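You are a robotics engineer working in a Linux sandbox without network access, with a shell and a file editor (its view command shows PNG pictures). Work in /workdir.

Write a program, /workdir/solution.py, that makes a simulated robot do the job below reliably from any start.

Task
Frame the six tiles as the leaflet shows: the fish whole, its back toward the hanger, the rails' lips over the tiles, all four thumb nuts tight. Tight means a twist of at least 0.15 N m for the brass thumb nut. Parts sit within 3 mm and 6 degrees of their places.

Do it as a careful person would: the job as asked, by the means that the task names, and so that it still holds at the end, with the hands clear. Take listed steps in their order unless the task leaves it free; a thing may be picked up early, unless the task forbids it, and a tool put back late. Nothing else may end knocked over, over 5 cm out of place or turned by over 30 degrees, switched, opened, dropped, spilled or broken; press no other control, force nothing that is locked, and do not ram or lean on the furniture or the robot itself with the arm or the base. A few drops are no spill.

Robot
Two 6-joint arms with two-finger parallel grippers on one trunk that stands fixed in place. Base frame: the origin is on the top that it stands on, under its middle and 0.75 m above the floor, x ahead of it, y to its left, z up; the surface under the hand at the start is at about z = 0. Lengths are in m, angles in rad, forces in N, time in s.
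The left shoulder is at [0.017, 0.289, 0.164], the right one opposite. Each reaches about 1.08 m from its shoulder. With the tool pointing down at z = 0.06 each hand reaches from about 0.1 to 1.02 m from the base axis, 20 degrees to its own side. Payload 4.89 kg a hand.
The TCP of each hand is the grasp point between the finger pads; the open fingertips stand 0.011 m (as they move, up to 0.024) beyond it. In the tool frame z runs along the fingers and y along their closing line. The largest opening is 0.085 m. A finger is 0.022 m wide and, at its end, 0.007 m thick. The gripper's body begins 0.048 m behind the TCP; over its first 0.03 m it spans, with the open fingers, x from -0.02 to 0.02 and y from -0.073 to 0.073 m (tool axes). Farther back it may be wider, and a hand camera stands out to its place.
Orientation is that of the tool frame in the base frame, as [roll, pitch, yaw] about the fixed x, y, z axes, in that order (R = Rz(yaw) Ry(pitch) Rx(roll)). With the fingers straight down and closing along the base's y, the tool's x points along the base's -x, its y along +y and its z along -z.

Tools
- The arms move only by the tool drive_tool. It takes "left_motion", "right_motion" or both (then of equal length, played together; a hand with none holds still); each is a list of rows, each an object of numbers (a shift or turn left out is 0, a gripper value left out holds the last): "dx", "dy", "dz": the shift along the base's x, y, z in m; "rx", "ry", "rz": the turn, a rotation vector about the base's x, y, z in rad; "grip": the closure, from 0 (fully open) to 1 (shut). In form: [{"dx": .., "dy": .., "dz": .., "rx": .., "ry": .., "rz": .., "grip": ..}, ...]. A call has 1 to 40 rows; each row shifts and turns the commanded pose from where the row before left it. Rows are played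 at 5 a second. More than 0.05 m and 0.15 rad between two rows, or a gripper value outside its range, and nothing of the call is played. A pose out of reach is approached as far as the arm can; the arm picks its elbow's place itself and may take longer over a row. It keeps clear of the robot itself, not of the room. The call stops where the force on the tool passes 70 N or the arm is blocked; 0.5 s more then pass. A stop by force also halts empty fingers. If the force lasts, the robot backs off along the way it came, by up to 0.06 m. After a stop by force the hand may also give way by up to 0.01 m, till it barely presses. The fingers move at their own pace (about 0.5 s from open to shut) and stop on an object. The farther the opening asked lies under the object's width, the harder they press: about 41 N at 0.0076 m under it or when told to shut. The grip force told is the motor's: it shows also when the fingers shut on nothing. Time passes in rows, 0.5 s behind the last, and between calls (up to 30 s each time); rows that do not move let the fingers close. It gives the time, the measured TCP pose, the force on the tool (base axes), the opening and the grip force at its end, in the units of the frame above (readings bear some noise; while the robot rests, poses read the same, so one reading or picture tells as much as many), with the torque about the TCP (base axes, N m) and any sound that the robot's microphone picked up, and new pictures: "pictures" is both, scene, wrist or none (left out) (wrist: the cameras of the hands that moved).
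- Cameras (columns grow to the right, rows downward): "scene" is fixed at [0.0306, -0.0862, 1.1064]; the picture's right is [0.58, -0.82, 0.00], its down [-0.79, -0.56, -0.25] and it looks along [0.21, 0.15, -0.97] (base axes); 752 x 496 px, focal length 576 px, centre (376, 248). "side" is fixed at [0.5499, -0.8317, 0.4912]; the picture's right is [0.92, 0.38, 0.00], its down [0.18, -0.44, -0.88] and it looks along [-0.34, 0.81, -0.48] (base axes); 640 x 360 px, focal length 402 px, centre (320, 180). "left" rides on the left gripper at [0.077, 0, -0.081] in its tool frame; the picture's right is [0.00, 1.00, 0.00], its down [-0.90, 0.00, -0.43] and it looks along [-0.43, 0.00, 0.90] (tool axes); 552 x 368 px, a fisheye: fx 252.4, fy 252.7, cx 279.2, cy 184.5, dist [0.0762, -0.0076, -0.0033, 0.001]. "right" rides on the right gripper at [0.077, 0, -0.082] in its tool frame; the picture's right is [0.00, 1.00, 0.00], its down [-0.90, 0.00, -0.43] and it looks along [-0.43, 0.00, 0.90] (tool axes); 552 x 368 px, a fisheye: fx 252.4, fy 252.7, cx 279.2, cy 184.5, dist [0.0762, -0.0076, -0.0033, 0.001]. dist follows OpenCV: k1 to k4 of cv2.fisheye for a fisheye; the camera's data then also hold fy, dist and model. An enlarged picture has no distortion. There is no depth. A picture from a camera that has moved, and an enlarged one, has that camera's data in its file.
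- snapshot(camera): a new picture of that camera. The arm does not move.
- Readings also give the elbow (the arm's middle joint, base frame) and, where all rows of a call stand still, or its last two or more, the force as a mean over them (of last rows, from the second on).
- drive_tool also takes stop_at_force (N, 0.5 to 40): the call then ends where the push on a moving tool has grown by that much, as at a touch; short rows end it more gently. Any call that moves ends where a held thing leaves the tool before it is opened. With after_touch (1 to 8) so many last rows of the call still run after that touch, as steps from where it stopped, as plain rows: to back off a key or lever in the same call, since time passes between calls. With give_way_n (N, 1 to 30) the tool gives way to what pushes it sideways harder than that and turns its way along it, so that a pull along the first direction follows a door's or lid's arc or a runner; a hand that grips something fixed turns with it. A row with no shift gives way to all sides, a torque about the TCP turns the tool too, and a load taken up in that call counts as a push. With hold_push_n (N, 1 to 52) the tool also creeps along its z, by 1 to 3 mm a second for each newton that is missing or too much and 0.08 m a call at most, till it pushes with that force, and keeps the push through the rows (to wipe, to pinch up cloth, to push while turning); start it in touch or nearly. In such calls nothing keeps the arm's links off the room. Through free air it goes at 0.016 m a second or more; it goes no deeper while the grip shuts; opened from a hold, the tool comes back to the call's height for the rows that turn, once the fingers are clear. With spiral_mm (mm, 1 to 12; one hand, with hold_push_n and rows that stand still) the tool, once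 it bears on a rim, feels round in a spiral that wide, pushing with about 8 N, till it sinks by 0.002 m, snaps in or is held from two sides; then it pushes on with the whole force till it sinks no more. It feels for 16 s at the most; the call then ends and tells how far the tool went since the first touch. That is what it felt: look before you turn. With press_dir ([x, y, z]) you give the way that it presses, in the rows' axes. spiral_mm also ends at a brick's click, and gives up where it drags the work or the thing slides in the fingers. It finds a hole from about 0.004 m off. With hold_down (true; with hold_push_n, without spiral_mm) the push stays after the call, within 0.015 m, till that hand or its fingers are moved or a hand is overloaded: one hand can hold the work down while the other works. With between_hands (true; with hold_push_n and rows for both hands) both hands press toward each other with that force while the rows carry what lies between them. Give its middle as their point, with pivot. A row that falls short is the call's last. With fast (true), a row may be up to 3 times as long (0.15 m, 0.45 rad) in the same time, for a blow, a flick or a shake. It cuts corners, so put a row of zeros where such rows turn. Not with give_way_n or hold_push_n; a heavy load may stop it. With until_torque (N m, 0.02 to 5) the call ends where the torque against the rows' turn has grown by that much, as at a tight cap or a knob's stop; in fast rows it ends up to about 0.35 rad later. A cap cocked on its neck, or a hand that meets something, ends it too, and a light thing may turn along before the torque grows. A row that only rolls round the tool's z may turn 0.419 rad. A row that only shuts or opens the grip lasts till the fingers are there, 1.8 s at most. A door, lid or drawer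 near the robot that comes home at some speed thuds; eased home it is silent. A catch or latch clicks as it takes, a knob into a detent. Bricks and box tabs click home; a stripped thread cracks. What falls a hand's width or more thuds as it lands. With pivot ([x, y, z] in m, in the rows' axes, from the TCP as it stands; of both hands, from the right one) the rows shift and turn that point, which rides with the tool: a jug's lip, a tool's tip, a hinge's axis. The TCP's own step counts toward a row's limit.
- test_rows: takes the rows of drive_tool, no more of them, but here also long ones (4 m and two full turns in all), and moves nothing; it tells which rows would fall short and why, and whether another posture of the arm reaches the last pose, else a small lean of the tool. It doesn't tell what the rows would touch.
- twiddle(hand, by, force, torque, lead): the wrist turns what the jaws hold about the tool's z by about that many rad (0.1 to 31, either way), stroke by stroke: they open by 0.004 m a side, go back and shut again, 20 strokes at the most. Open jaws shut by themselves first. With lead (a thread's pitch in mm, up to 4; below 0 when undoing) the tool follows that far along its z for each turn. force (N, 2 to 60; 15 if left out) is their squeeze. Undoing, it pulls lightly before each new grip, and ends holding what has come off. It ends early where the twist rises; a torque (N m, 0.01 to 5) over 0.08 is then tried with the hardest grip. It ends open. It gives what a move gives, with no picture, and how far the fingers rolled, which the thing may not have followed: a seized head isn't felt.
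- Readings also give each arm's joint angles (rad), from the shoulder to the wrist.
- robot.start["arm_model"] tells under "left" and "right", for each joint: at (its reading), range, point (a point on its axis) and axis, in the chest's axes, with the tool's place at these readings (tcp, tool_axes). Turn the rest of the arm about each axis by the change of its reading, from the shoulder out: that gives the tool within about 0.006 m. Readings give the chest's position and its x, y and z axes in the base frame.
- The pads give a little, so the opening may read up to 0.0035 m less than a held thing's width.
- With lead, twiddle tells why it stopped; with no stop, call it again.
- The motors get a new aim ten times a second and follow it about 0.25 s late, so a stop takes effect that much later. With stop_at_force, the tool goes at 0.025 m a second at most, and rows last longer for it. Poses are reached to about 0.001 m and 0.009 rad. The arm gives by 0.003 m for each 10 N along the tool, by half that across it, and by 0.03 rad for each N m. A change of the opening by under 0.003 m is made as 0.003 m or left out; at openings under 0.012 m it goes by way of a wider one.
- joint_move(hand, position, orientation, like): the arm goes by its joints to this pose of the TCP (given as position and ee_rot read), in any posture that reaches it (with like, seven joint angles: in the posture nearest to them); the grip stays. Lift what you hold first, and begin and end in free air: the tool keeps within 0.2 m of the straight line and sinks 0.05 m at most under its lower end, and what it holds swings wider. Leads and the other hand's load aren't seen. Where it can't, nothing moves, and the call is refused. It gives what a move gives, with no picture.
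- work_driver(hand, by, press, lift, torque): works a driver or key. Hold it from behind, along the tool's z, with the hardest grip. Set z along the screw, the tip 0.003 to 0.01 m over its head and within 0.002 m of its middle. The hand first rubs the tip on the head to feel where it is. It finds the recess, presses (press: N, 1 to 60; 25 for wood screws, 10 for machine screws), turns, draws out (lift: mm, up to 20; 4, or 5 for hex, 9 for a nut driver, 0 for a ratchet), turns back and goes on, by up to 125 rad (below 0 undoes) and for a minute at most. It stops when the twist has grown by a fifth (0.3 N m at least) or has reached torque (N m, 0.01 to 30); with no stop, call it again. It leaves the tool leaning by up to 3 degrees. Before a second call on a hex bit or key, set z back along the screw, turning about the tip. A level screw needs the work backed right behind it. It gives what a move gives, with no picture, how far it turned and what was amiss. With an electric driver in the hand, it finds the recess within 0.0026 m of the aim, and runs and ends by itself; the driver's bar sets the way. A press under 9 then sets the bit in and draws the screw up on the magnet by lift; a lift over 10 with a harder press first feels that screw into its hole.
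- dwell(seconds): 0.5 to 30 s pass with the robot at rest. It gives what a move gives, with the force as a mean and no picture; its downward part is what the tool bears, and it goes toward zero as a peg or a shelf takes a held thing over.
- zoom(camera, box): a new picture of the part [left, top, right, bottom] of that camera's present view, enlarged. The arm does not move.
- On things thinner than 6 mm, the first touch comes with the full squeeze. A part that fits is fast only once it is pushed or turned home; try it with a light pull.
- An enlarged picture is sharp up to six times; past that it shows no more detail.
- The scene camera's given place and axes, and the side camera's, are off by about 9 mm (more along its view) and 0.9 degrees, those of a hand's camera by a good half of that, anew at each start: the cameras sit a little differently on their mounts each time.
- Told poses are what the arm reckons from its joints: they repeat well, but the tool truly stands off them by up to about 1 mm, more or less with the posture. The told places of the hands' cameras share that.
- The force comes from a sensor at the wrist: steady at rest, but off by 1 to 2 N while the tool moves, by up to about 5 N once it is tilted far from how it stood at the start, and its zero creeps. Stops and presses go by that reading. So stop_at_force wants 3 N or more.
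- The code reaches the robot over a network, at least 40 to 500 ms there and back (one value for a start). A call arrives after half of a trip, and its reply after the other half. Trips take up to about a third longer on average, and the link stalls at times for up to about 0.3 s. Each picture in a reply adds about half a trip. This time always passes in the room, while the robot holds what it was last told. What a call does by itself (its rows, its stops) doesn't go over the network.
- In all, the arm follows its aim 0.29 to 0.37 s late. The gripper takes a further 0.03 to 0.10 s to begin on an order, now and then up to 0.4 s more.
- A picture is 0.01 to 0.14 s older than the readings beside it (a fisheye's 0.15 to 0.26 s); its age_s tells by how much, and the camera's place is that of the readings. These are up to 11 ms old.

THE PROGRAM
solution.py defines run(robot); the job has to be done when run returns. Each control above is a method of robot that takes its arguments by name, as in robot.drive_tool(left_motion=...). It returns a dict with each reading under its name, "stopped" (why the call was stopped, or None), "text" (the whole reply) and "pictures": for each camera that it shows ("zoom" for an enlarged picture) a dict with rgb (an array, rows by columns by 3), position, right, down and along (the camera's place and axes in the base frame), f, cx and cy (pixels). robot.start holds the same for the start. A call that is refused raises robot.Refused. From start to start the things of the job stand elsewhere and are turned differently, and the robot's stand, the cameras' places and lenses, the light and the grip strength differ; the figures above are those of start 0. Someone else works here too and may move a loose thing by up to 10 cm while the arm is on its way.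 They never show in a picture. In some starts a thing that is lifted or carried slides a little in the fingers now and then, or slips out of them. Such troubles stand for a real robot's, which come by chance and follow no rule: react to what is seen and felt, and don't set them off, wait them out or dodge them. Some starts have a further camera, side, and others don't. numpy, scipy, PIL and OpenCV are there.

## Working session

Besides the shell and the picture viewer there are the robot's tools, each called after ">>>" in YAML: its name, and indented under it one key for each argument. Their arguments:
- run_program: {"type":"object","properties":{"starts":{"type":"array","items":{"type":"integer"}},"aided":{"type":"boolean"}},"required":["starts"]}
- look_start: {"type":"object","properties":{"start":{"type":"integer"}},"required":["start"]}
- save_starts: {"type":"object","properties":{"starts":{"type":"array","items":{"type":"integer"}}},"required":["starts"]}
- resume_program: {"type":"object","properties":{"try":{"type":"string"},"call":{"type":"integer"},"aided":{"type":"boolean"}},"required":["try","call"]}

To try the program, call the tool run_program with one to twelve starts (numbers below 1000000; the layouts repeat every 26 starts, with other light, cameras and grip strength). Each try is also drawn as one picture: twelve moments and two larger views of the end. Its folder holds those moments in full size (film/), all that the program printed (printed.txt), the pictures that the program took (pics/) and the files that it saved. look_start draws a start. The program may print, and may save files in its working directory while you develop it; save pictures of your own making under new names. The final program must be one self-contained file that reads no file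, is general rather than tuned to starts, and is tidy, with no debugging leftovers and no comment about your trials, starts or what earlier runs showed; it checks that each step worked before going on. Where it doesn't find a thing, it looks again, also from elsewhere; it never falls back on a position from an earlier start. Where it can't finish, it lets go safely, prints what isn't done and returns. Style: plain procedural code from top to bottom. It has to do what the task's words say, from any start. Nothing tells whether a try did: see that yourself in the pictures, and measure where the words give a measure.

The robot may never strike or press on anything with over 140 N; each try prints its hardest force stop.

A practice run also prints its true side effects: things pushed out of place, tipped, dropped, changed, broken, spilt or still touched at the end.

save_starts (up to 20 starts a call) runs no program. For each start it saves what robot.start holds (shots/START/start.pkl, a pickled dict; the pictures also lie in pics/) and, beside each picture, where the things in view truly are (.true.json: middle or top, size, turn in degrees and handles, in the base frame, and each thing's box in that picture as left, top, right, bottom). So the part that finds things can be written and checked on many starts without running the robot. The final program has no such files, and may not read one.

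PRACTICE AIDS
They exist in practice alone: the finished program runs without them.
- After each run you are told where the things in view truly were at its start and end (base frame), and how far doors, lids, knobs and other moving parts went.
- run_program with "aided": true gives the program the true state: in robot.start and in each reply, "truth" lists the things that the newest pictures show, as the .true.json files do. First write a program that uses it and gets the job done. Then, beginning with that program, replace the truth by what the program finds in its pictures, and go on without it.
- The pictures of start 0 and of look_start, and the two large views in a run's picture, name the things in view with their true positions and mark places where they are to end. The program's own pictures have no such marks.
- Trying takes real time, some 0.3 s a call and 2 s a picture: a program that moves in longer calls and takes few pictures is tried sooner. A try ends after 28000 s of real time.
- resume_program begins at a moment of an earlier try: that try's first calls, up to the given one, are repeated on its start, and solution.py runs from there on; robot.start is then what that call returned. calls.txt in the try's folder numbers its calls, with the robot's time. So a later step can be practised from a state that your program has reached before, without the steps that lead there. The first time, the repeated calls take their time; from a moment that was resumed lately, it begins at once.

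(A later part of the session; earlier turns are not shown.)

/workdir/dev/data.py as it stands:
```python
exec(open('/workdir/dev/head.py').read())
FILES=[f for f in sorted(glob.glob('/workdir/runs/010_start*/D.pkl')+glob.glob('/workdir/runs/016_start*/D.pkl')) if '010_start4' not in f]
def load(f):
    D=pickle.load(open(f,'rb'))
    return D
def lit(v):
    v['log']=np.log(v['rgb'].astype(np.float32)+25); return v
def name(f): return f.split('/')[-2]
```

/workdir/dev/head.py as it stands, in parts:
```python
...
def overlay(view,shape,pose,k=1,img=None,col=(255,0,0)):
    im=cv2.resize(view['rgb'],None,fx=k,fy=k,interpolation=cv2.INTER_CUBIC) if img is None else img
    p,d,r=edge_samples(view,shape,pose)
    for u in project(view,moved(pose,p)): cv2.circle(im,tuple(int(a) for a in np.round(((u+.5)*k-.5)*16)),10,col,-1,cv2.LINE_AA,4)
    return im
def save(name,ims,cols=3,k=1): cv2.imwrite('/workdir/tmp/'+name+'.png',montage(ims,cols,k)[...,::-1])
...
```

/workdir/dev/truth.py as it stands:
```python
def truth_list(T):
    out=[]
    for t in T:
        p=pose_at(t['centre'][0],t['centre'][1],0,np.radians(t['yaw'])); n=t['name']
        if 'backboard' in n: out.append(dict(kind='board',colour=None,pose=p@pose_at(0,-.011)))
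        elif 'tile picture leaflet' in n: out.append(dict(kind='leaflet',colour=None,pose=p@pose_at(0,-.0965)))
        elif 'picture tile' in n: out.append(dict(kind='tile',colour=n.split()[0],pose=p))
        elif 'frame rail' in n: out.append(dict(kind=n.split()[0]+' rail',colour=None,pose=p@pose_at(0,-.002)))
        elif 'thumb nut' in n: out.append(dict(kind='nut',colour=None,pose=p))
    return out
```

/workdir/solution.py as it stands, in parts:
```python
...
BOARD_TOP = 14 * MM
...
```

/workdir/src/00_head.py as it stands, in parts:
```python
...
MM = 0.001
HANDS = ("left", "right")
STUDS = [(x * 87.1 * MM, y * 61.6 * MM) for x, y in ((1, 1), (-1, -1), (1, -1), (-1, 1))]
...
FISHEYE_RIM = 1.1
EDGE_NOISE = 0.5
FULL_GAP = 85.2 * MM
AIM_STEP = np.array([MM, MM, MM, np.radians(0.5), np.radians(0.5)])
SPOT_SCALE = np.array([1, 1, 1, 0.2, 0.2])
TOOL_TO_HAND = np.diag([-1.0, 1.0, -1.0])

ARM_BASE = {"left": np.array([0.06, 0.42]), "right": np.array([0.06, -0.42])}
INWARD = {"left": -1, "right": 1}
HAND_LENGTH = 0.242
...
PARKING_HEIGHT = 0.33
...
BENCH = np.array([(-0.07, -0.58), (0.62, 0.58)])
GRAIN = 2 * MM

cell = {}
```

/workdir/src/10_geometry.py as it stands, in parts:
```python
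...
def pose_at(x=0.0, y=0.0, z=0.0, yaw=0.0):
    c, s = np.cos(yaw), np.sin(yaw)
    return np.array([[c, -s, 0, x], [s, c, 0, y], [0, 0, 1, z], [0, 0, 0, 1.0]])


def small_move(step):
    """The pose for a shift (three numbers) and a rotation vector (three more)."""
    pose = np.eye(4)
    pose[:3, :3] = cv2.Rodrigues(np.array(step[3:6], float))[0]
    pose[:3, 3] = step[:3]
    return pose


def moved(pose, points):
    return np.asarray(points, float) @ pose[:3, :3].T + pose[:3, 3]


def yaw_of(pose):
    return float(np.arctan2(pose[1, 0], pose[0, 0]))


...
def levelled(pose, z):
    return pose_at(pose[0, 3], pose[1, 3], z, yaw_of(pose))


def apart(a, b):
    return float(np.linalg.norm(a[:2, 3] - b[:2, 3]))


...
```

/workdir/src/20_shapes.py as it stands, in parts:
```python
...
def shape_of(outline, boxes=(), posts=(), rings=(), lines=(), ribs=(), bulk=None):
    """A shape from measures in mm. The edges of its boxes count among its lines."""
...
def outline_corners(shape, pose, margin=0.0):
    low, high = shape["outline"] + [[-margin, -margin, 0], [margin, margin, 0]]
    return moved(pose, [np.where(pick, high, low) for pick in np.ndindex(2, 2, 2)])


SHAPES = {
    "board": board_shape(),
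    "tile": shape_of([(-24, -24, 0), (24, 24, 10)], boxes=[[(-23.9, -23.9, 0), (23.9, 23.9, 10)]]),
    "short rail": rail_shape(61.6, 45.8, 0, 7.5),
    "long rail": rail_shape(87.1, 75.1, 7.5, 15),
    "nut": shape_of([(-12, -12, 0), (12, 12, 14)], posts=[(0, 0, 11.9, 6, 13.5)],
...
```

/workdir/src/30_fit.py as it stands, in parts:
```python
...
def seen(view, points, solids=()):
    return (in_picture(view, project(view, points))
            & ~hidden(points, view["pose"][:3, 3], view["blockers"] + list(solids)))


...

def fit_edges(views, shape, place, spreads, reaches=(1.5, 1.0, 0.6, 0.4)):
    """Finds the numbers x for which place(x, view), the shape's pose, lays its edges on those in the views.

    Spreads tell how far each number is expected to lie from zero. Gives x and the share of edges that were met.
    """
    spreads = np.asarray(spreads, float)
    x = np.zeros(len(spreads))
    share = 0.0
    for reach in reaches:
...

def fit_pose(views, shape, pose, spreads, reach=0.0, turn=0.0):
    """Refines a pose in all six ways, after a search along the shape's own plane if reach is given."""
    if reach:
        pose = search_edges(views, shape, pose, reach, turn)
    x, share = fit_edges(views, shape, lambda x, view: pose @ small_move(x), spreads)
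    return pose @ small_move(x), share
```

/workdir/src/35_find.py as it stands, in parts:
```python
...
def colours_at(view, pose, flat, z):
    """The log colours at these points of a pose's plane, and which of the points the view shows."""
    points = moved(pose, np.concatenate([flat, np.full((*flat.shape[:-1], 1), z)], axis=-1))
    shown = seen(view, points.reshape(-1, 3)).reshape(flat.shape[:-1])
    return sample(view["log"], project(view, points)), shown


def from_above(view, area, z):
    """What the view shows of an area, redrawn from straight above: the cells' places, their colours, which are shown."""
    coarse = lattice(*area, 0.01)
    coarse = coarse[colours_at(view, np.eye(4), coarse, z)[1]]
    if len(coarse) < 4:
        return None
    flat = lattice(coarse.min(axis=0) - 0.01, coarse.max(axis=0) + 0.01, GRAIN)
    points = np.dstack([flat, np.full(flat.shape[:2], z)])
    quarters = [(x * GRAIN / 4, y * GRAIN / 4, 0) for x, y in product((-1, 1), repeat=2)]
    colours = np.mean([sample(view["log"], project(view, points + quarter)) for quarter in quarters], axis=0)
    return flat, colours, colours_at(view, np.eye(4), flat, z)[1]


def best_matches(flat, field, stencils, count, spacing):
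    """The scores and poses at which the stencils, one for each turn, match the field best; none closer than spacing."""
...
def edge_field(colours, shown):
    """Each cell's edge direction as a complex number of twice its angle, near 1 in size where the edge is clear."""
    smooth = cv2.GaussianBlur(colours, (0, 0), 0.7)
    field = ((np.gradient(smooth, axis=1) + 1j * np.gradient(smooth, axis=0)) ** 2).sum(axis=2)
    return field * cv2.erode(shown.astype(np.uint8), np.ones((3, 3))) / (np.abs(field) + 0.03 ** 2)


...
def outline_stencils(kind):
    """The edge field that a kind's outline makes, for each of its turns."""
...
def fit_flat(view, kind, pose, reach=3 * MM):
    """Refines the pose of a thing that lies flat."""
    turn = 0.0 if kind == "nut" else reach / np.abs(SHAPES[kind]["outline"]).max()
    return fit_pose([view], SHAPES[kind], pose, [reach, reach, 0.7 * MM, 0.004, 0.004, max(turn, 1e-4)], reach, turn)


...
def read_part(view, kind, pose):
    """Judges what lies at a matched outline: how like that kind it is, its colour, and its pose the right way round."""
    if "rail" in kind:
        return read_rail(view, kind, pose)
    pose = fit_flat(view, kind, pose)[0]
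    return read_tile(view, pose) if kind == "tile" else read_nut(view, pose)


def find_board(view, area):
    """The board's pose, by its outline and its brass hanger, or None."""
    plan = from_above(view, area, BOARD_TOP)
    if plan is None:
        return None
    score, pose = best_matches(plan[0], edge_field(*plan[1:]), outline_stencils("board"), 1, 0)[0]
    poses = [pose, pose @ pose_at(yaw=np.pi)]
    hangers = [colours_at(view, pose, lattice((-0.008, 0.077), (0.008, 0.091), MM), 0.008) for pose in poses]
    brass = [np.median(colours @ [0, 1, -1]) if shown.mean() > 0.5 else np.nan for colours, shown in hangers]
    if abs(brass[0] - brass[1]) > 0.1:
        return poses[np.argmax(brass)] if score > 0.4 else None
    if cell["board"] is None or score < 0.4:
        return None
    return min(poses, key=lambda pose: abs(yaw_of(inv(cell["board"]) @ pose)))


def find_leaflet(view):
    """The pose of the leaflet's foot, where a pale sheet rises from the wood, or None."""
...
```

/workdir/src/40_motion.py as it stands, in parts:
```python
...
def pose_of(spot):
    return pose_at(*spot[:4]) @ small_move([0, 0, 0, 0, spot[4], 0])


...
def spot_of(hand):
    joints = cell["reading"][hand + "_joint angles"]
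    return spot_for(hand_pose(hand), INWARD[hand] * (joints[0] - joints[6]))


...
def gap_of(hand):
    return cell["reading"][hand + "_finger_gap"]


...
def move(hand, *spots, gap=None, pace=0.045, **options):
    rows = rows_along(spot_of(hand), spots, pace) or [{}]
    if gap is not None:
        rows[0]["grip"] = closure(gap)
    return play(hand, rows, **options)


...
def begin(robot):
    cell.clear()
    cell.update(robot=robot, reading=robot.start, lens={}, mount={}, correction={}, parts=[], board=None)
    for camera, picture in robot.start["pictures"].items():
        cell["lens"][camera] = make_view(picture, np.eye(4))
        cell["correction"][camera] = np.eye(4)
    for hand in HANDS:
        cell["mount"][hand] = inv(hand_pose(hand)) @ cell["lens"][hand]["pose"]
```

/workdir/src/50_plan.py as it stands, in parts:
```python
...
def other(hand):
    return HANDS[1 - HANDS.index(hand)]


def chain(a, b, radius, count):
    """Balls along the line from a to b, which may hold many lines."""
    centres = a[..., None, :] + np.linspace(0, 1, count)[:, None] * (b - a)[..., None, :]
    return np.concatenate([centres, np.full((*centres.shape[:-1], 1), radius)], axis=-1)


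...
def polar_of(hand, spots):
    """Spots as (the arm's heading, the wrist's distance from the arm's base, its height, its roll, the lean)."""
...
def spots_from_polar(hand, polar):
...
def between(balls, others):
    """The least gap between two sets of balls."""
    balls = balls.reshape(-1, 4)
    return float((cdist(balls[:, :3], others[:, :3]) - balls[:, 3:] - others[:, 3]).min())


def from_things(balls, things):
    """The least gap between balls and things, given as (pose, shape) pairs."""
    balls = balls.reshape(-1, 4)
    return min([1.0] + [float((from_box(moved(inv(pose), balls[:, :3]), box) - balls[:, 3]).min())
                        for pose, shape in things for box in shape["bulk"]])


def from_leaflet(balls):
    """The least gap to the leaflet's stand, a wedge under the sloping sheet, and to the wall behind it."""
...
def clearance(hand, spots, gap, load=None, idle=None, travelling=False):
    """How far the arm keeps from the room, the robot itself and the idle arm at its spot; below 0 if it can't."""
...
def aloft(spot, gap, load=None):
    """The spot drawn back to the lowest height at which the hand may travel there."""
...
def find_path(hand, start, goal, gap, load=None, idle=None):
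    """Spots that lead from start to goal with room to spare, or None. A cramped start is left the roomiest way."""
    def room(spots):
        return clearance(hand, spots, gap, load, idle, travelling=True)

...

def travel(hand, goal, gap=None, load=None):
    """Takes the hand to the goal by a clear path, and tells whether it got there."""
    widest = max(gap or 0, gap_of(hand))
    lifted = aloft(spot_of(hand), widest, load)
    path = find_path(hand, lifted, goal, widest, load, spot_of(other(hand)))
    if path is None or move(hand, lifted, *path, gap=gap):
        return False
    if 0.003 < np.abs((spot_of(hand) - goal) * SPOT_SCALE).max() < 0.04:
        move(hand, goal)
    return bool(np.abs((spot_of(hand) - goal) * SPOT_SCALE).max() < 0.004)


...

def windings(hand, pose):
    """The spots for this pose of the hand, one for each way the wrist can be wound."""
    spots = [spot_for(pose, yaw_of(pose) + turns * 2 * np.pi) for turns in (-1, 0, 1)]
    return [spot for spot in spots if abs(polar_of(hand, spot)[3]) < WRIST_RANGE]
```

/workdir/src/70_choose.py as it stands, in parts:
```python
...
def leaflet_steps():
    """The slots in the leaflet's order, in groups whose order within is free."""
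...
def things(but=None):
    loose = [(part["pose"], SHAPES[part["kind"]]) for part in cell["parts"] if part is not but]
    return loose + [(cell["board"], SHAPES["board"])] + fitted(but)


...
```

```bash
cd /workdir && python3 - <<'E'
t=open('src/00_head.py').read()
t=t.replace('''GRAIN = 2 * MM
''','''GRAIN = 2 * MM
STEEPEST_SLANT = np.radians(52)

# For each kind: how well its outline has to match, and how like it the thing has to look.
CERTAINTY = {"tile": (0.55, 0.7), "long rail": (0.62, 0.4), "short rail": (0.62, 0.4), "nut": (0.7, 0.65)}
KIT = {"tile": 6, "long rail": 2, "short rail": 2, "nut": 4}

# Where the left hand stands to look over its half of the bench, as x, y and yaw; the right hand mirrors it.
LOOKOUTS = [(0.37, 0.11, 0), (0.38, 0.36, 0), (0.3, 0.38, np.pi), (0.13, 0.2, np.pi / 2), (0.19, 0.08, np.pi),
            (0.24, 0.24, 0), (0.45, 0.33, np.pi / 2), (0.22, 0.46, np.pi), (0.1, 0.14, -np.pi / 2)]
LOOKOUT_HEIGHT = 0.22
''')
open('src/00_head.py','w').write(t)

t=open('src/35_find.py').read()
t=t.replace('''    coarse = coarse[colours_at(view, np.eye(4), coarse, z)[1]]
''','''    eye = view["pose"][:3, 3]
    steep = np.linalg.norm(coarse - eye[:2], axis=-1) < eye[2] * np.tan(STEEPEST_SLANT)
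    coarse = coarse[colours_at(view, np.eye(4), coarse, z)[1] & steep]
''')
t=t.replace("def find_board(view, area):","def find_board(view, area, certainty):")
t=t.replace('''    poses = [pose, pose @ pose_at(yaw=np.pi)]
    hangers''','''    if score < certainty:
        return None
    poses = [pose, pose @ pose_at(yaw=np.pi)]
    hangers''').replace("return poses[np.argmax(brass)] if score > 0.4 else None","return poses[np.argmax(brass)]").replace('''if cell["board"] is None or score < 0.4:''','''if cell["board"] is None:''')
open('src/35_find.py','w').write(t)

t=open('src/50_plan.py').read()
t=t.replace('''    balls = balls.reshape(-1, 4)
    x, y, z = moved(inv(cell["leaflet"])''','''    if cell["leaflet"] is None:
        return 1.0
    balls = balls.reshape(-1, 4)
    x, y, z = moved(inv(cell["leaflet"])''')
a=t.index('def travel('); b=t.index('def windings')
t=t[:a]+'''def path_to(hand, goal, gap, load, idle):
    """A clear path from where the hand is, which first lifts it to the travel height, or None."""
    widest = max(gap, gap_of(hand))
    lifted = aloft(spot_of(hand), widest, load)
    path = find_path(hand, lifted, goal, widest, load, idle)
    return None if path is None else [lifted, *path]


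def follow(hand, path, gap=None):
    """Takes the hand along a path, and tells whether it got to the end."""
    if path is None or move(hand, *path, gap=gap):
        return False
    if 0.003 < np.abs((spot_of(hand) - path[-1]) * SPOT_SCALE).max() < 0.04:
        move(hand, path[-1])
    return bool(np.abs((spot_of(hand) - path[-1]) * SPOT_SCALE).max() < 0.004)


def parking_spots(hand):
    """Spots where an idle arm may wait, turned outward by these angles, the handiest first."""
    return [spots_from_polar(hand, [-INWARD[hand] * np.radians(angle), distance, PARKING_HEIGHT + HAND_LENGTH, 0, 0])
            for angle, distance in ((65, 0.36), (100, 0.36), (30, 0.33), (130, 0.33), (160, 0.3), (-30, 0.3))]


def park(hand, spot):
    if np.allclose(spot_of(hand), spot, atol=0.01):
        return True
    return follow(hand, path_to(hand, spot, 0, None, spot_of(other(hand))))


def idle_places(hand, spots, gap, load=None):
    """Where the other arm may wait while this one is at these spots: its present spot first, if that will do."""
    places = [spot_of(other(hand))] + parking_spots(other(hand))
    rooms = [min(clearance(hand, spots, gap, load, place), 0.04) for place in places]
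    return [places[number] for number in np.argsort(-np.round(rooms, 3), kind="stable") if rooms[number] > 0.001]


def travel(hand, goal, gap, load=None, later=()):
    """Takes the hand to the goal, and tells whether it got there. An empty hand takes on the gap on its way.

    The other arm is first moved to where it leaves room, for the spots that come later as well if it can.
    """
    places = idle_places(hand, np.array([goal, *later]), gap, load) or idle_places(hand, goal[None], gap, load)
    for place in places:
        if not park(other(hand), place):
            if load or not (park(hand, parking_spots(hand)[0]) and park(other(hand), place)):
                continue
        path = path_to(hand, goal, gap, load, place)
        if path is not None:
            return follow(hand, path, None if load else gap)
    return False


'''+t[b:]
open('src/50_plan.py','w').write(t)

t=open('src/40_motion.py').read()
t=t.replace('''    cell.update(robot=robot, reading=robot.start, lens={}, mount={}, correction={}, parts=[], board=None)''','''    cell.update(robot=robot, reading=robot.start, lens={}, mount={}, correction={}, hands=[], parts=[], board=None,
                leaflet=None, steps=leaflet_steps())''')
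open('src/40_motion.py','w').write(t)

open('src/55_calibrate.py','w').write('''
# ---------------------------------------------------------------- getting bearings

def board_points(margin):
    return outline_corners(SHAPES["board"], cell["board"], margin)


def area_round(pose, reach):
    return pose[:2, 3] + [[-reach], [reach]]


def scene_views():
    """The scene camera's views with the arms parked in one way after another, as each way hides other things."""
    for number in (1, 2, 0, 3):
        for hand in HANDS + HANDS[:1]:
            park(hand, parking_spots(hand)[number])
        yield look("scene")


def overview():
    """The board and the leaflet as the scene camera sees them; None for one that it doesn't find."""
    board = leaflet = None
    for view in scene_views():
        board = find_board(view, BENCH, 0.65) if board is None else board
        leaflet = find_leaflet(view) if leaflet is None else leaflet
        if board is not None and leaflet is not None:
            return levelled(fit_flat(view, "board", board)[0], 0), leaflet
    return board, leaflet


def viewing_spot(hand, number):
    """One of nine spots over the board, high and low and all round, if it leaves the arm ample room."""
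    over = np.array([*cell["board"][:2, 3], (0.19, 0.11)[number % 2], 0, 0])
    over[3] = polar_of(hand, over)[0] + np.radians(37.5) * (number - 4)
    side = (0.055, 0.055, -0.055, -0.055)[number % 4]
    offsets = [(-0.03, side), (0.02, side), (-0.03, -side), (0.02, -side), (0, 0), (0.05, 0)]
    spots = [np.array([*moved(pose_of(over), [x, y, 0]), *over[3:]]) for x, y in offsets]
    return next((spot for spot in spots if clearance(hand, spot, FULL_GAP) > 0.02), None)


def sight_board(view):
    """The board's pose in the frame of a camera that is not yet calibrated, or None."""
    pose = find_board(view, area_round(cell["board"], 0.25), 0.4)
    if pose is None:
        return None
    for reach in (8 * MM, 3 * MM):
        pose, share = fit_pose([view], SHAPES["board"], pose, [0.01] * 3 + [0.02] * 3, reach, 0.03, WIDE_REACHES)
    return inv(view["pose"]) @ pose if share > 0.55 else None


def solve_mount(cameras, sightings):
    """The camera's correction and the board's x, y and yaw that agree best with these sightings."""
    corners = [(x, y, 0.02) for x, y in STUDS]

    def misses(x):
        gaps = [moved(camera @ small_move(x) @ sighting, corners) - moved(pose_at(x[6], x[7], 0, x[8]), corners)
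                for camera, sighting in zip(cameras, sightings)]
        return np.concatenate([np.ravel(gaps), 0.1 * x[:6]])

    guess = cameras[-1] @ sightings[-1]
    return least_squares(misses, [0] * 6 + [*guess[:2, 3], yaw_of(guess)], loss="cauchy", f_scale=2 * MM).x


def calibrate_hand(hand):
    """Finds how the hand's camera sits on its mount, and where the board lies, from views all round."""
    views, cameras, sightings = [], [], []
    for number in range(9):
        spot = viewing_spot(hand, number)
        if spot is None or not travel(hand, spot, FULL_GAP):
            continue
        view = look(hand, board_points(0.025 if views else 0.06))
        sighting = sight_board(view)
        if sighting is None:
            continue
        views.append(view)
        cameras.append(view["pose"] @ inv(cell["correction"][hand]))
        sightings.append(sighting)
        rough = solve_mount(cameras, sightings)
        cell["correction"][hand], cell["board"] = small_move(rough), pose_at(rough[6], rough[7], 0, rough[8])
    if len(views) < 5:
        return False
    for view, camera in zip(views, cameras):
        view["pose"] = camera @ cell["correction"][hand]

    def place(x, view):
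        return view["pose"] @ inv(small_move(x)) @ inv(view["pose"]) @ cell["board"] @ pose_at(x[6], x[7], 0, x[8])

    x, share = fit_edges(views, SHAPES["board"], place, [0.005] * 3 + [0.01] * 6)
    cell["correction"][hand] = cell["correction"][hand] @ small_move(x)
    cell["board"] = cell["board"] @ pose_at(x[6], x[7], 0, x[8])
    note("calibrated", hand, len(views), share)
    return share > 0.55


def get_bearings():
    """Finds the board and the leaflet and calibrates the cameras on the board. Tells whether a hand can work."""
    for hand in HANDS:
        start = spot_of(hand)
        move(hand, np.array([min(start[0], DRAWN_BACK), *start[1:]]))
    for _ in range(3):
        board, leaflet = overview()
        if board is None:
            continue
        cell["board"], cell["leaflet"] = board, None if leaflet is None else pose_at(-SCENE_ERROR) @ leaflet
        cell["hands"] += [hand for hand in HANDS if hand not in cell["hands"] and calibrate_hand(hand)]
        if len(cell["hands"]) == 2 and apart(cell["board"], board) < 2 * SCENE_ERROR:
            break
    if not cell["hands"] or board is None:
        return False
    shift, camera = cell["board"] @ inv(board), cell["lens"]["scene"]["pose"]
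    cell["correction"]["scene"] = inv(camera) @ shift @ camera
    cell["leaflet"] = None if leaflet is None else shift @ leaflet
    return True
''')

open('src/60_survey.py','w').write('''
# ---------------------------------------------------------------- keeping track of the loose parts
# A part is a dict of its kind, colour and pose, and the distance from which it was seen.

def footprint(kind, pose, margin=0.0):
    """Balls along a part that lies at this pose, as wide as it is and a margin wider."""
    (left, front, _), (right, back, _) = SHAPES[kind]["outline"]
    radius = (back - front) / 2
    ends = moved(pose, [(left + radius, front + radius, 0), (right - radius, front + radius, 0)])
    return chain(*ends, radius + margin, 1 + int((right - left) / 0.02))


def solids(parts):
    return [(part["pose"], SHAPES[part["kind"]]) for part in parts]


def find_parts(view):
    """The parts that a view shows lying on the bench."""
    plan = from_above(view, BENCH, 12 * MM)
    if plan is None:
        return []
    field, eye, found = edge_field(*plan[1:]), view["pose"][:3, 3], []
    for kind, (least_score, least_likeness) in CERTAINTY.items():
        for score, pose in best_matches(plan[0], field, outline_stencils(kind), 8, 0.02):
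            taken = solids(found) + [(cell["board"], SHAPES["board"])]
            if score < least_score or from_things(footprint(kind, pose, -6 * MM), taken) < 0:
                continue
            if from_leaflet(chain(pose[:3, 3], eye, 0, 40)) < 0:
                continue
            likeness, colour, pose = read_part(view, kind, pose)
            if likeness > least_likeness:
                found.append({"kind": kind, "colour": colour, "pose": levelled(pose, 0),
                              "range": np.linalg.norm(pose[:3, 3] - eye)})
    return found


def alike(a, b):
    return a["kind"] == b["kind"] and a["colour"] == b["colour"]


def forget(part):
    cell["parts"] = [known for known in cell["parts"] if known is not part]


def take_stock(view):
    """Brings the list of parts up to date with a view. Gives those of them that it shows."""
    shown = []
    for part in find_parts(view):
        same = next((known for known in cell["parts"] if alike(known, part) and apart(known["pose"], part["pose"]) < 0.015), part)
        if same["range"] > 0.7 * part["range"]:
            same.update(part)
        cell["parts"] = [known for known in cell["parts"] if not (part["colour"] and alike(known, part))
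                         and from_things(footprint(part["kind"], part["pose"], -6 * MM), solids([known])) > 0] + [same]
        shown.append(same)
    return shown


def hand_views(near):
    """The hands' views of the bench from their lookouts, those nearest to a place first if one is given."""
    lookouts = [(hand, x, -INWARD[hand] * y, -INWARD[hand] * yaw) for group in (LOOKOUTS[:5], LOOKOUTS[5:])
                for hand in cell["hands"][::-1] for x, y, yaw in group]
    if near is not None:
        lookouts.sort(key=lambda lookout: apart(pose_at(*lookout[1:3]), near))
    for hand, x, y, yaw in lookouts:
        spots = [spot for turn in (0, 0.4, -0.4, 0.8, -0.8) for spot in windings(hand, pose_at(x, y, LOOKOUT_HEIGHT, yaw + turn))
                 if clearance(hand, spot, FULL_GAP, travelling=True) > 0.02]
        if spots and travel(hand, spots[0], FULL_GAP):
            yield look(hand)


def search(found, near=None):
    """Looks over the bench, from one place after another, until found() says so. Tells whether it did."""
    for views in (hand_views(near), scene_views()):
        for view in views:
            take_stock(view)
            if found():
                return True
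    return False


def kit_complete():
    return all(sum(part["kind"] == kind for part in cell["parts"]) >= count for kind, count in KIT.items())
''')
t=open('src/30_fit.py').read()
t=t.replace("def fit_edges(views, shape, place, spreads, reaches=(1.5, 1.0, 0.6, 0.4)):","def fit_edges(views, shape, place, spreads, reaches=REACHES):")
t=t.replace("def fit_pose(views, shape, pose, spreads, reach=0.0, turn=0.0):","def fit_pose(views, shape, pose, spreads, reach=0.0, turn=0.0, reaches=REACHES):")
t=t.replace("pose @ small_move(x), spreads)\n    return","pose @ small_move(x), spreads, reaches)\n    return")
open('src/30_fit.py','w').write(t)
t=open('src/00_head.py').read()
t=t.replace("EDGE_NOISE = 0.5\n","EDGE_NOISE = 0.5\nREACHES = (1.5, 1.0, 0.6, 0.4)\nWIDE_REACHES = (4.0, 2.5) + REACHES\nSCENE_ERROR = 0.03\nDRAWN_BACK = 0.38\n")
open('src/00_head.py','w').write(t)
E
cat > dev/log.py <<'E'
import pickle,time
D=[]; LOG=open('log.txt','w')
def fmt(a):
    if isinstance(a,np.ndarray) and a.shape==(4,4): return str(np.round(a[:3,3]*1000,1).tolist()+np.round(np.degrees(Rotation.from_matrix(a[:3,:3]).as_rotvec()),1).tolist())
    if isinstance(a,np.ndarray): return str(np.round(a,3).tolist())
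    if isinstance(a,float): return '%.3g'%a
    return str(a)
def note(*a): print('%4.0f'%cell['reading']['clock'],*map(fmt,a),file=LOG,flush=True)
E
cat > tmp/x4.py <<'E'
_look=look
def look(camera,points=None):
    v=_look(camera,points); D.append({**{k:x for k,x in v.items() if k!='log'},'camera':camera,'t':cell['reading']['clock']}); return v
_fp=find_parts
def find_parts(view):
    t=time.time(); r=_fp(view); note('view',len(D)-1,view['pose'][:3,3],[p['colour'] or p['kind'] for p in r],time.time()-t); return r
def run(robot):
  try:
    begin(robot); T=truth_list(robot.start['truth'])
    ok=get_bearings(); note('bearings',ok,cell['hands'])
    ok=search(kit_complete); T+=truth_list(robot.snapshot(camera='scene')['truth'])
    E=[]
    for p in cell['parts']+[dict(kind='board',colour=None,pose=cell['board']),dict(kind='leaflet',colour=None,pose=cell['leaflet'])]:
        t=min([t for t in T if alike(t,p)] or [p],key=lambda t:apart(t['pose'],p['pose'])); e=(round(apart(t['pose'],p['pose'])*1000),round(np.degrees(yaw_of(inv(t['pose'])@p['pose'])))*(p['kind']!='nut'))
        if e[0]>3 or abs(e[1])>2: E.append((p['colour'] or p['kind'],e))
    print(ok,cell['hands'],len(cell['parts']),round(cell['reading']['clock']),E)
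    if robot.start['left_position'][0]>0:
      for h,x,y,z,yaw,lean in (('left',.22,0,.09,np.pi,-.9),('left',.04,.2,.09,-np.pi/2,-.5),('right',.04,-.2,.09,np.pi/2,-.5),('left',.22,0,.2,np.pi,-.9)):
        for s in windings(h,pose_of([x,y,z,yaw,lean])):
            if clearance(h,s,FULL_GAP)>.02 and travel(h,s,FULL_GAP): look(h); D[-1]['tag']='pole'; break
        else: note('no pole view',h,x,y)
  finally: pickle.dump(D,open('D.pkl','wb'))
E
dev/build.sh dev/truth.py dev/log.py tmp/x4.py
```

```text
(no output)
```

>>> run_program:
  starts: [8,15,16]
  aided: true

```text
start 8: the program ran to its end; ended at 280 s after 117 calls; force stops 0; side effects: none; picture: runs/017_start8/film.png
truly, at the start (base frame, m): picture backboard middle [0.197, -0.162, 0.019], turned -145.0 degrees; blue picture tile middle [0.432, 0.23, 0.005], turned -6.0 degrees; pink picture tile middle [0.205, 0.043, 0.005], turned 97.0 degrees; yellow picture tile middle [0.142, 0.263, 0.005], turned -113.0 degrees; green picture tile middle [0.301, 0.3, 0.005], turned 82.0 degrees; purple picture tile middle [0.365, 0.032, 0.005], turned -20.0 degrees; orange picture tile middle [0.281, 0.043, 0.005], turned -143.0 degrees; short frame rail middle [0.485, -0.226, 0.008], turned -82.0 degrees; long frame rail middle [0.456, 0.001, 0.008], turned 85.0 degrees; short frame rail middle [0.33, -0.424, 0.008], turned 4.0 degrees; long frame rail middle [0.433, -0.28, 0.008], turned 90.0 degrees; brass thumb nut middle [0.506, -0.472, 0.007], turned -18.0 degrees; brass thumb nut middle [0.226, -0.39, 0.007], turned -106.0 degrees; brass thumb nut middle [0.366, -0.141, 0.007], turned -66.0 degrees; brass thumb nut middle [0.364, -0.265, 0.007], turned 106.0 degrees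; tile picture leaflet middle [0.625, -0.134, 0.133], turned -90.0 degrees
truly, at the end (base frame, m): picture backboard middle [0.197, -0.162, 0.019], turned -145.0 degrees; blue picture tile middle [0.432, 0.23, 0.005], turned -6.0 degrees; pink picture tile middle [0.205, 0.043, 0.005], turned 97.0 degrees; yellow picture tile middle [0.142, 0.263, 0.005], turned -113.0 degrees; green picture tile middle [0.301, 0.3, 0.005], turned 82.0 degrees; purple picture tile middle [0.365, 0.032, 0.005], turned -20.0 degrees; orange picture tile middle [0.281, 0.043, 0.005], turned -143.0 degrees; short frame rail middle [0.485, -0.226, 0.008], turned -82.0 degrees; long frame rail middle [0.456, 0.001, 0.008], turned 85.0 degrees; short frame rail middle [0.33, -0.424, 0.008], turned 4.0 degrees; long frame rail middle [0.433, -0.28, 0.008], turned 90.0 degrees; brass thumb nut middle [0.506, -0.472, 0.007], turned -18.0 degrees; brass thumb nut middle [0.226, -0.39, 0.007], turned -106.0 degrees; brass thumb nut middle [0.366, -0.141, 0.007], turned -66.0 degrees; brass thumb nut middle [0.364, -0.265, 0.007], turned 106.0 degrees; red mould hoop middle [0.215, -0.84, 0.007], turned -92.0 degrees
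True ['left', 'right'] 14 262 [('leaflet', (12, 0))]

start 15: the program ran to its end; ended at 129 s after 61 calls; force stops 0; side effects: none; picture: runs/017_start15/film.png
truly, at the start (base frame, m): picture backboard middle [0.3, -0.031, 0.019], turned -92.0 degrees; blue picture tile middle [0.365, 0.272, 0.005], turned 14.0 degrees; pink picture tile middle [0.114, -0.046, 0.005], turned 92.0 degrees; yellow picture tile middle [0.087, 0.073, 0.005], turned 119.0 degrees; green picture tile middle [0.348, 0.352, 0.005], turned 39.0 degrees; purple picture tile middle [0.225, 0.289, 0.005], turned -32.0 degrees; orange picture tile middle [0.258, 0.181, 0.005], turned 103.0 degrees; short frame rail middle [0.482, -0.099, 0.008], turned -96.0 degrees; long frame rail middle [0.453, 0.123, 0.008], turned -108.0 degrees; short frame rail middle [0.142, -0.19, 0.008], turned -13.0 degrees; long frame rail middle [0.383, -0.258, 0.008], turned 65.0 degrees; brass thumb nut middle [0.542, -0.292, 0.007], turned -62.0 degrees; brass thumb nut middle [0.287, -0.264, 0.007], turned 41.0 degrees; brass thumb nut middle [0.164, -0.286, 0.007], turned 12.0 degrees; brass thumb nut middle [0.174, -0.112, 0.007], turned -68.0 degrees; tile picture leaflet middle [0.628, -0.027, 0.133], turned -89.0 degrees
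truly, at the end (base frame, m): picture backboard middle [0.3, -0.031, 0.019], turned -92.0 degrees; blue picture tile middle [0.365, 0.272, 0.005], turned 14.0 degrees; pink picture tile middle [0.114, -0.046, 0.005], turned 92.0 degrees; yellow picture tile middle [0.087, 0.073, 0.005], turned 119.0 degrees; green picture tile middle [0.348, 0.352, 0.005], turned 39.0 degrees; purple picture tile middle [0.225, 0.289, 0.005], turned -32.0 degrees; orange picture tile middle [0.258, 0.181, 0.005], turned 103.0 degrees; short frame rail middle [0.482, -0.099, 0.008], turned -96.0 degrees; long frame rail middle [0.453, 0.123, 0.008], turned -108.0 degrees; short frame rail middle [0.142, -0.19, 0.008], turned -13.0 degrees; long frame rail middle [0.383, -0.258, 0.008], turned 65.0 degrees; brass thumb nut middle [0.542, -0.292, 0.007], turned -62.0 degrees; brass thumb nut middle [0.287, -0.264, 0.007], turned 41.0 degrees; brass thumb nut middle [0.164, -0.286, 0.007], turned 12.0 degrees; brass thumb nut middle [0.174, -0.112, 0.007], turned -68.0 degrees; red mould hoop middle [0.215, -0.74, 0.007], turned -92.0 degrees
True ['left', 'right'] 14 112 [('short rail', (1, -180))]

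start 16: the program ran to its end; ended at 143 s after 66 calls; force stops 0; side effects: none; picture: runs/017_start16/film.png
truly, at the start (base frame, m): picture backboard middle [0.355, 0.051, 0.019], turned 93.0 degrees; blue picture tile middle [0.333, 0.447, 0.005], turned 51.0 degrees; pink picture tile middle [0.109, -0.023, 0.005], turned -4.0 degrees; yellow picture tile middle [0.321, 0.361, 0.005], turned -114.0 degrees; green picture tile middle [0.18, 0.418, 0.005], turned 151.0 degrees; purple picture tile middle [0.176, 0.229, 0.005], turned 71.0 degrees; orange picture tile middle [0.506, 0.358, 0.005], turned -35.0 degrees; short frame rail middle [0.331, -0.082, 0.008], turned -2.0 degrees; long frame rail middle [0.387, 0.269, 0.008], turned -16.0 degrees; short frame rail middle [0.16, -0.192, 0.008], turned -12.0 degrees; long frame rail middle [0.394, -0.253, 0.008], turned 71.0 degrees; brass thumb nut middle [0.18, -0.291, 0.007], turned 95.0 degrees; brass thumb nut middle [0.311, -0.143, 0.007], turned -11.0 degrees; brass thumb nut middle [0.182, -0.02, 0.007], turned -96.0 degrees; brass thumb nut middle [0.233, -0.402, 0.007], turned 51.0 degrees; tile picture leaflet middle [0.611, 0.069, 0.133], turned -89.0 degrees
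truly, at the end (base frame, m): picture backboard middle [0.355, 0.051, 0.019], turned 93.0 degrees; blue picture tile middle [0.333, 0.447, 0.005], turned 51.0 degrees; pink picture tile middle [0.109, -0.023, 0.005], turned -4.0 degrees; yellow picture tile middle [0.321, 0.361, 0.005], turned -114.0 degrees; green picture tile middle [0.18, 0.418, 0.005], turned 151.0 degrees; purple picture tile middle [0.176, 0.229, 0.005], turned 71.0 degrees; orange picture tile middle [0.506, 0.358, 0.005], turned -35.0 degrees; short frame rail middle [0.331, -0.082, 0.008], turned -2.0 degrees; long frame rail middle [0.387, 0.269, 0.008], turned -16.0 degrees; short frame rail middle [0.16, -0.192, 0.008], turned -12.0 degrees; long frame rail middle [0.394, -0.253, 0.008], turned 71.0 degrees; brass thumb nut middle [0.18, -0.291, 0.007], turned 95.0 degrees; brass thumb nut middle [0.311, -0.143, 0.007], turned -11.0 degrees; brass thumb nut middle [0.182, -0.02, 0.007], turned -96.0 degrees; brass thumb nut middle [0.233, -0.402, 0.007], turned 51.0 degrees; plaster mould leaflet middle [0.409, -0.82, 0.133], turned -90.0 degrees
True ['left', 'right'] 14 121 []
```

```bash
cd /workdir && cat runs/017_start8/log.txt runs/017_start15/log.txt runs/017_start16/log.txt; cat > tmp/p3.py <<'E'
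exec(open('/workdir/dev/data.py').read())
V=[v for n in (8,16) for v in load(f'runs/017_start{n}/D.pkl') if v.get('tag')=='pole']
S=shape_of([(0,0,0),(1,1,1)],boxes=[[(-60,-30,90),(76,30,106)]],rings=[(0,0,0,52,90),(0,0,45,52,90)])
save('a',[overlay(v,S,np.eye(4),1.6) for v in V][:4],2)
E
python3 tmp/p3.py
```

```text
 187 calibrated left 9 0.902
 222 calibrated right 9 0.866
 222 bearings True ['left', 'right']
 229 view 23 [0.292, -0.107, 0.305] ['purple', 'blue', 'long rail', 'long rail', 'short rail', 'short rail', 'nut', 'nut', 'nut', 'nut'] 1.2
 233 view 24 [0.303, -0.358, 0.304] ['long rail', 'short rail', 'short rail', 'nut', 'nut', 'nut'] 0.934
 240 view 25 [0.377, -0.382, 0.305] ['long rail', 'short rail', 'nut', 'nut'] 0.89
 245 view 26 [0.131, -0.122, 0.304] ['long rail', 'short rail', 'nut', 'nut', 'nut'] 0.934
 254 view 27 [0.268, -0.081, 0.305] ['pink', 'yellow', 'nut'] 0.688
 259 view 28 [0.295, 0.107, 0.299] ['purple', 'blue', 'green', 'long rail', 'short rail', 'nut', 'nut'] 1.09
 262 view 29 [0.307, 0.358, 0.298] ['purple', 'blue', 'orange'] 0.754
 270 no pole view left 0.04 0.2
 270 no pole view right 0.04 -0.2
  44 calibrated left 9 0.682
  75 calibrated right 9 0.583
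  75 bearings True ['left', 'right']
  82 view 19 [0.291, -0.113, 0.307] ['orange', 'long rail', 'short rail', 'nut'] 1.73
  86 view 20 [0.301, -0.362, 0.307] ['long rail', 'short rail', 'nut', 'nut'] 0.676
  93 view 21 [0.38, -0.379, 0.307] ['pink', 'long rail', 'nut', 'nut'] 0.644
  97 view 22 [0.128, -0.122, 0.308] ['short rail', 'nut', 'nut', 'nut'] 1.33
 107 view 23 [0.27, -0.077, 0.307] ['pink', 'purple', 'orange', 'yellow', 'short rail', 'nut', 'nut', 'nut'] 0.806
 112 view 24 [0.286, 0.108, 0.312] ['blue', 'purple', 'orange', 'green', 'long rail', 'short rail', 'nut'] 1.12
 120 no pole view left 0.04 0.2
 120 no pole view right 0.04 -0.2
  42 calibrated left 8 0.749
  74 calibrated right 9 0.759
  74 bearings True ['left', 'right']
  81 view 19 [0.293, -0.107, 0.293] ['long rail', 'short rail', 'nut', 'nut'] 0.899
  84 view 20 [0.303, -0.357, 0.294] ['long rail', 'short rail', 'nut'] 0.787
  91 view 21 [0.378, -0.383, 0.292] ['pink', 'long rail', 'short rail', 'nut', 'nut', 'nut'] 0.872
  96 view 22 [0.132, -0.124, 0.295] ['short rail', 'short rail', 'nut', 'nut', 'nut'] 1.4
 106 view 23 [0.267, -0.082, 0.293] ['pink', 'purple', 'short rail', 'nut', 'nut', 'nut', 'nut'] 0.776
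 110 view 24 [0.292, 0.109, 0.292] ['blue', 'orange', 'yellow', 'long rail', 'short rail', 'nut'] 0.981
 114 view 25 [0.304, 0.36, 0.292] ['blue', 'yellow', 'orange'] 1.24
 121 view 26 [0.377, 0.381, 0.293] ['blue', 'yellow', 'green', 'purple'] 1.09
 134 no pole view left 0.04 0.2
 134 no pole view right 0.04 -0.2
```

View /workdir/tmp/a.png

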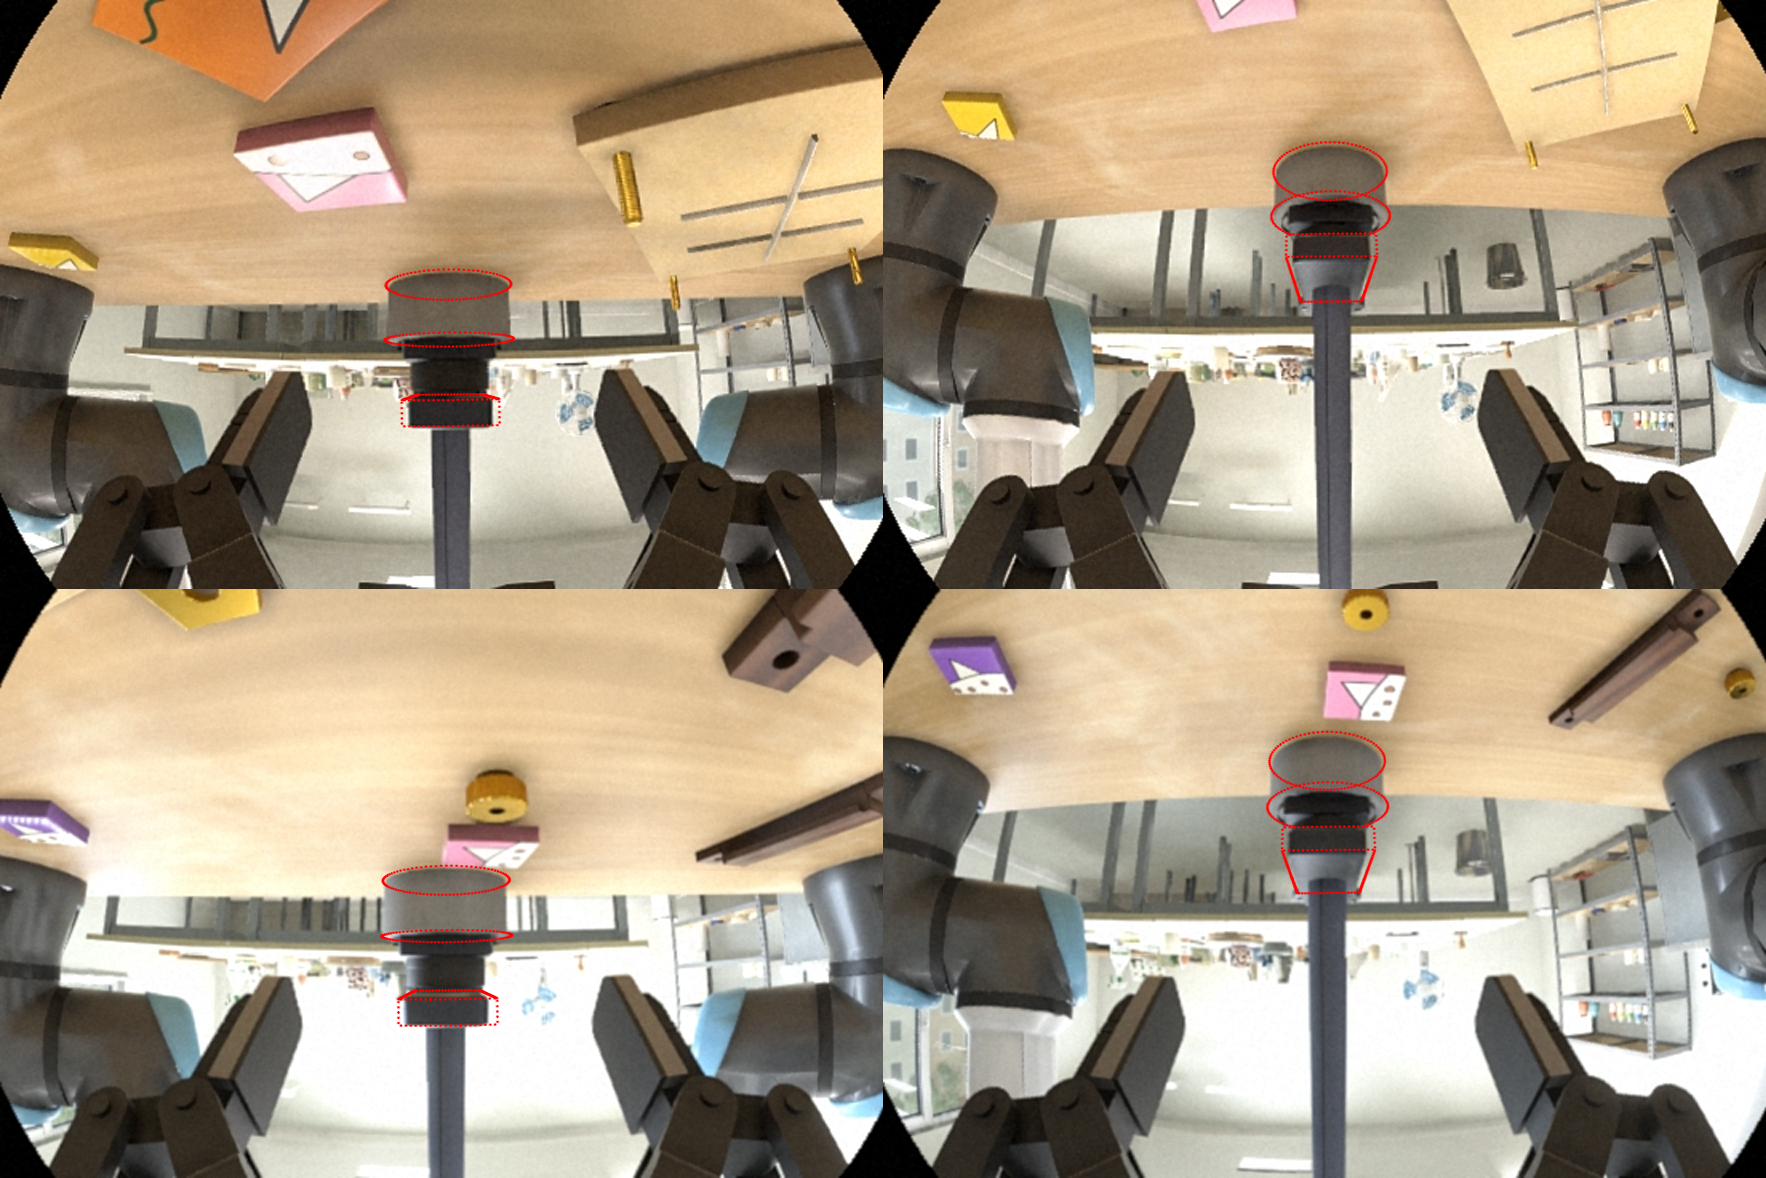

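```bash
cd /workdir && cut -c1-110 runs/017_start8/calls.txt | head -50; cat > tmp/c3.py <<'E'
exec(open('/workdir/dev/data.py').read())
D=load('runs/017_start8/D.pkl'); S=[lit(v) for v in D if v['camera']=='scene']; cell['board']=None
for v in S:
    plan=from_above(v,BENCH,BOARD_TOP); print(best_matches(plan[0], edge_field(*plan[1:]), outline_stencils("board"), 1, 0)[0][0], find_leaflet(v) is not None)
D=load('runs/017_start15/D.pkl'); V=[lit(v) for v in D if v['camera']=='right'][:9]
B=pose_at(.3,-.031,0,np.radians(-92))@pose_at(0,-.011); ims=[]
for v in V:
    p,s=fit_pose([v],SHAPES['board'],B,[.01]*3+[.02]*3,.005,.02,WIDE_REACHES); print(round(s,2),np.round((inv(B)@p)[:3,3]*1000,1)); ims.append(overlay(v,SHAPES['board'],p))
save('a',[cv2.resize(v['rgb'],(552,552)) for v in S]+ims[4:7],4)
E
python3 tmp/c3.py
```

```text
1 1.0 s drive_tool
2 1.9 s drive_tool
3 10.1 s drive_tool
4 13.7 s drive_tool
5 13.8 s snapshot
6 18.6 s drive_tool
7 21.7 s drive_tool
8 21.9 s snapshot
9 25.4 s drive_tool
10 27.6 s drive_tool
11 27.7 s snapshot
12 31.2 s drive_tool
13 34.2 s drive_tool
14 34.3 s snapshot
15 36.9 s drive_tool
16 39.2 s drive_tool
17 40.5 s drive_tool
18 43.5 s drive_tool
19 46.1 s drive_tool
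20 48.2 s drive_tool
21 50.7 s drive_tool
22 52.8 s drive_tool
23 55.6 s drive_tool
24 57.7 s drive_tool
25 60.1 s drive_tool
26 62.3 s drive_tool
27 65.1 s drive_tool
28 68.0 s drive_tool
29 70.7 s drive_tool
30 72.7 s drive_tool
31 75.9 s drive_tool
32 78.1 s drive_tool
33 80.0 s drive_tool
34 83.6 s drive_tool
35 86.5 s drive_tool
36 88.7 s drive_tool
37 92.3 s drive_tool
38 94.5 s drive_tool
39 96.7 s drive_tool
40 101.2 s drive_tool
41 103.4 s drive_tool
42 105.4 s drive_tool
43 109.0 s drive_tool
44 111.9 s drive_tool
45 114.1 s drive_tool
46 118.6 s drive_tool
47 120.6 s drive_tool
48 122.8 s drive_tool
49 127.3 s drive_tool
50 130.2 s drive_tool
0.5735812783241272 True
0.47660112380981445 True
0.6027811169624329 True
0.7479904294013977 True
0.7726566195487976 True
0.92 [-1.1  1.6 -5.4]
0.94 [ 0.   2.7 -0.9]
0.92 [-0.4 -0.8 -0.2]
0.95 [-1.2  1.   0.3]
0.89 [-3.8  1.6  0.1]
0.95 [-2.1  0.3  1.2]
0.92 [-1.6  1.  -0.5]
0.92 [-1.8 -0.1 -0.2]
0.93 [ 0.3  0.1 -0.2]
```

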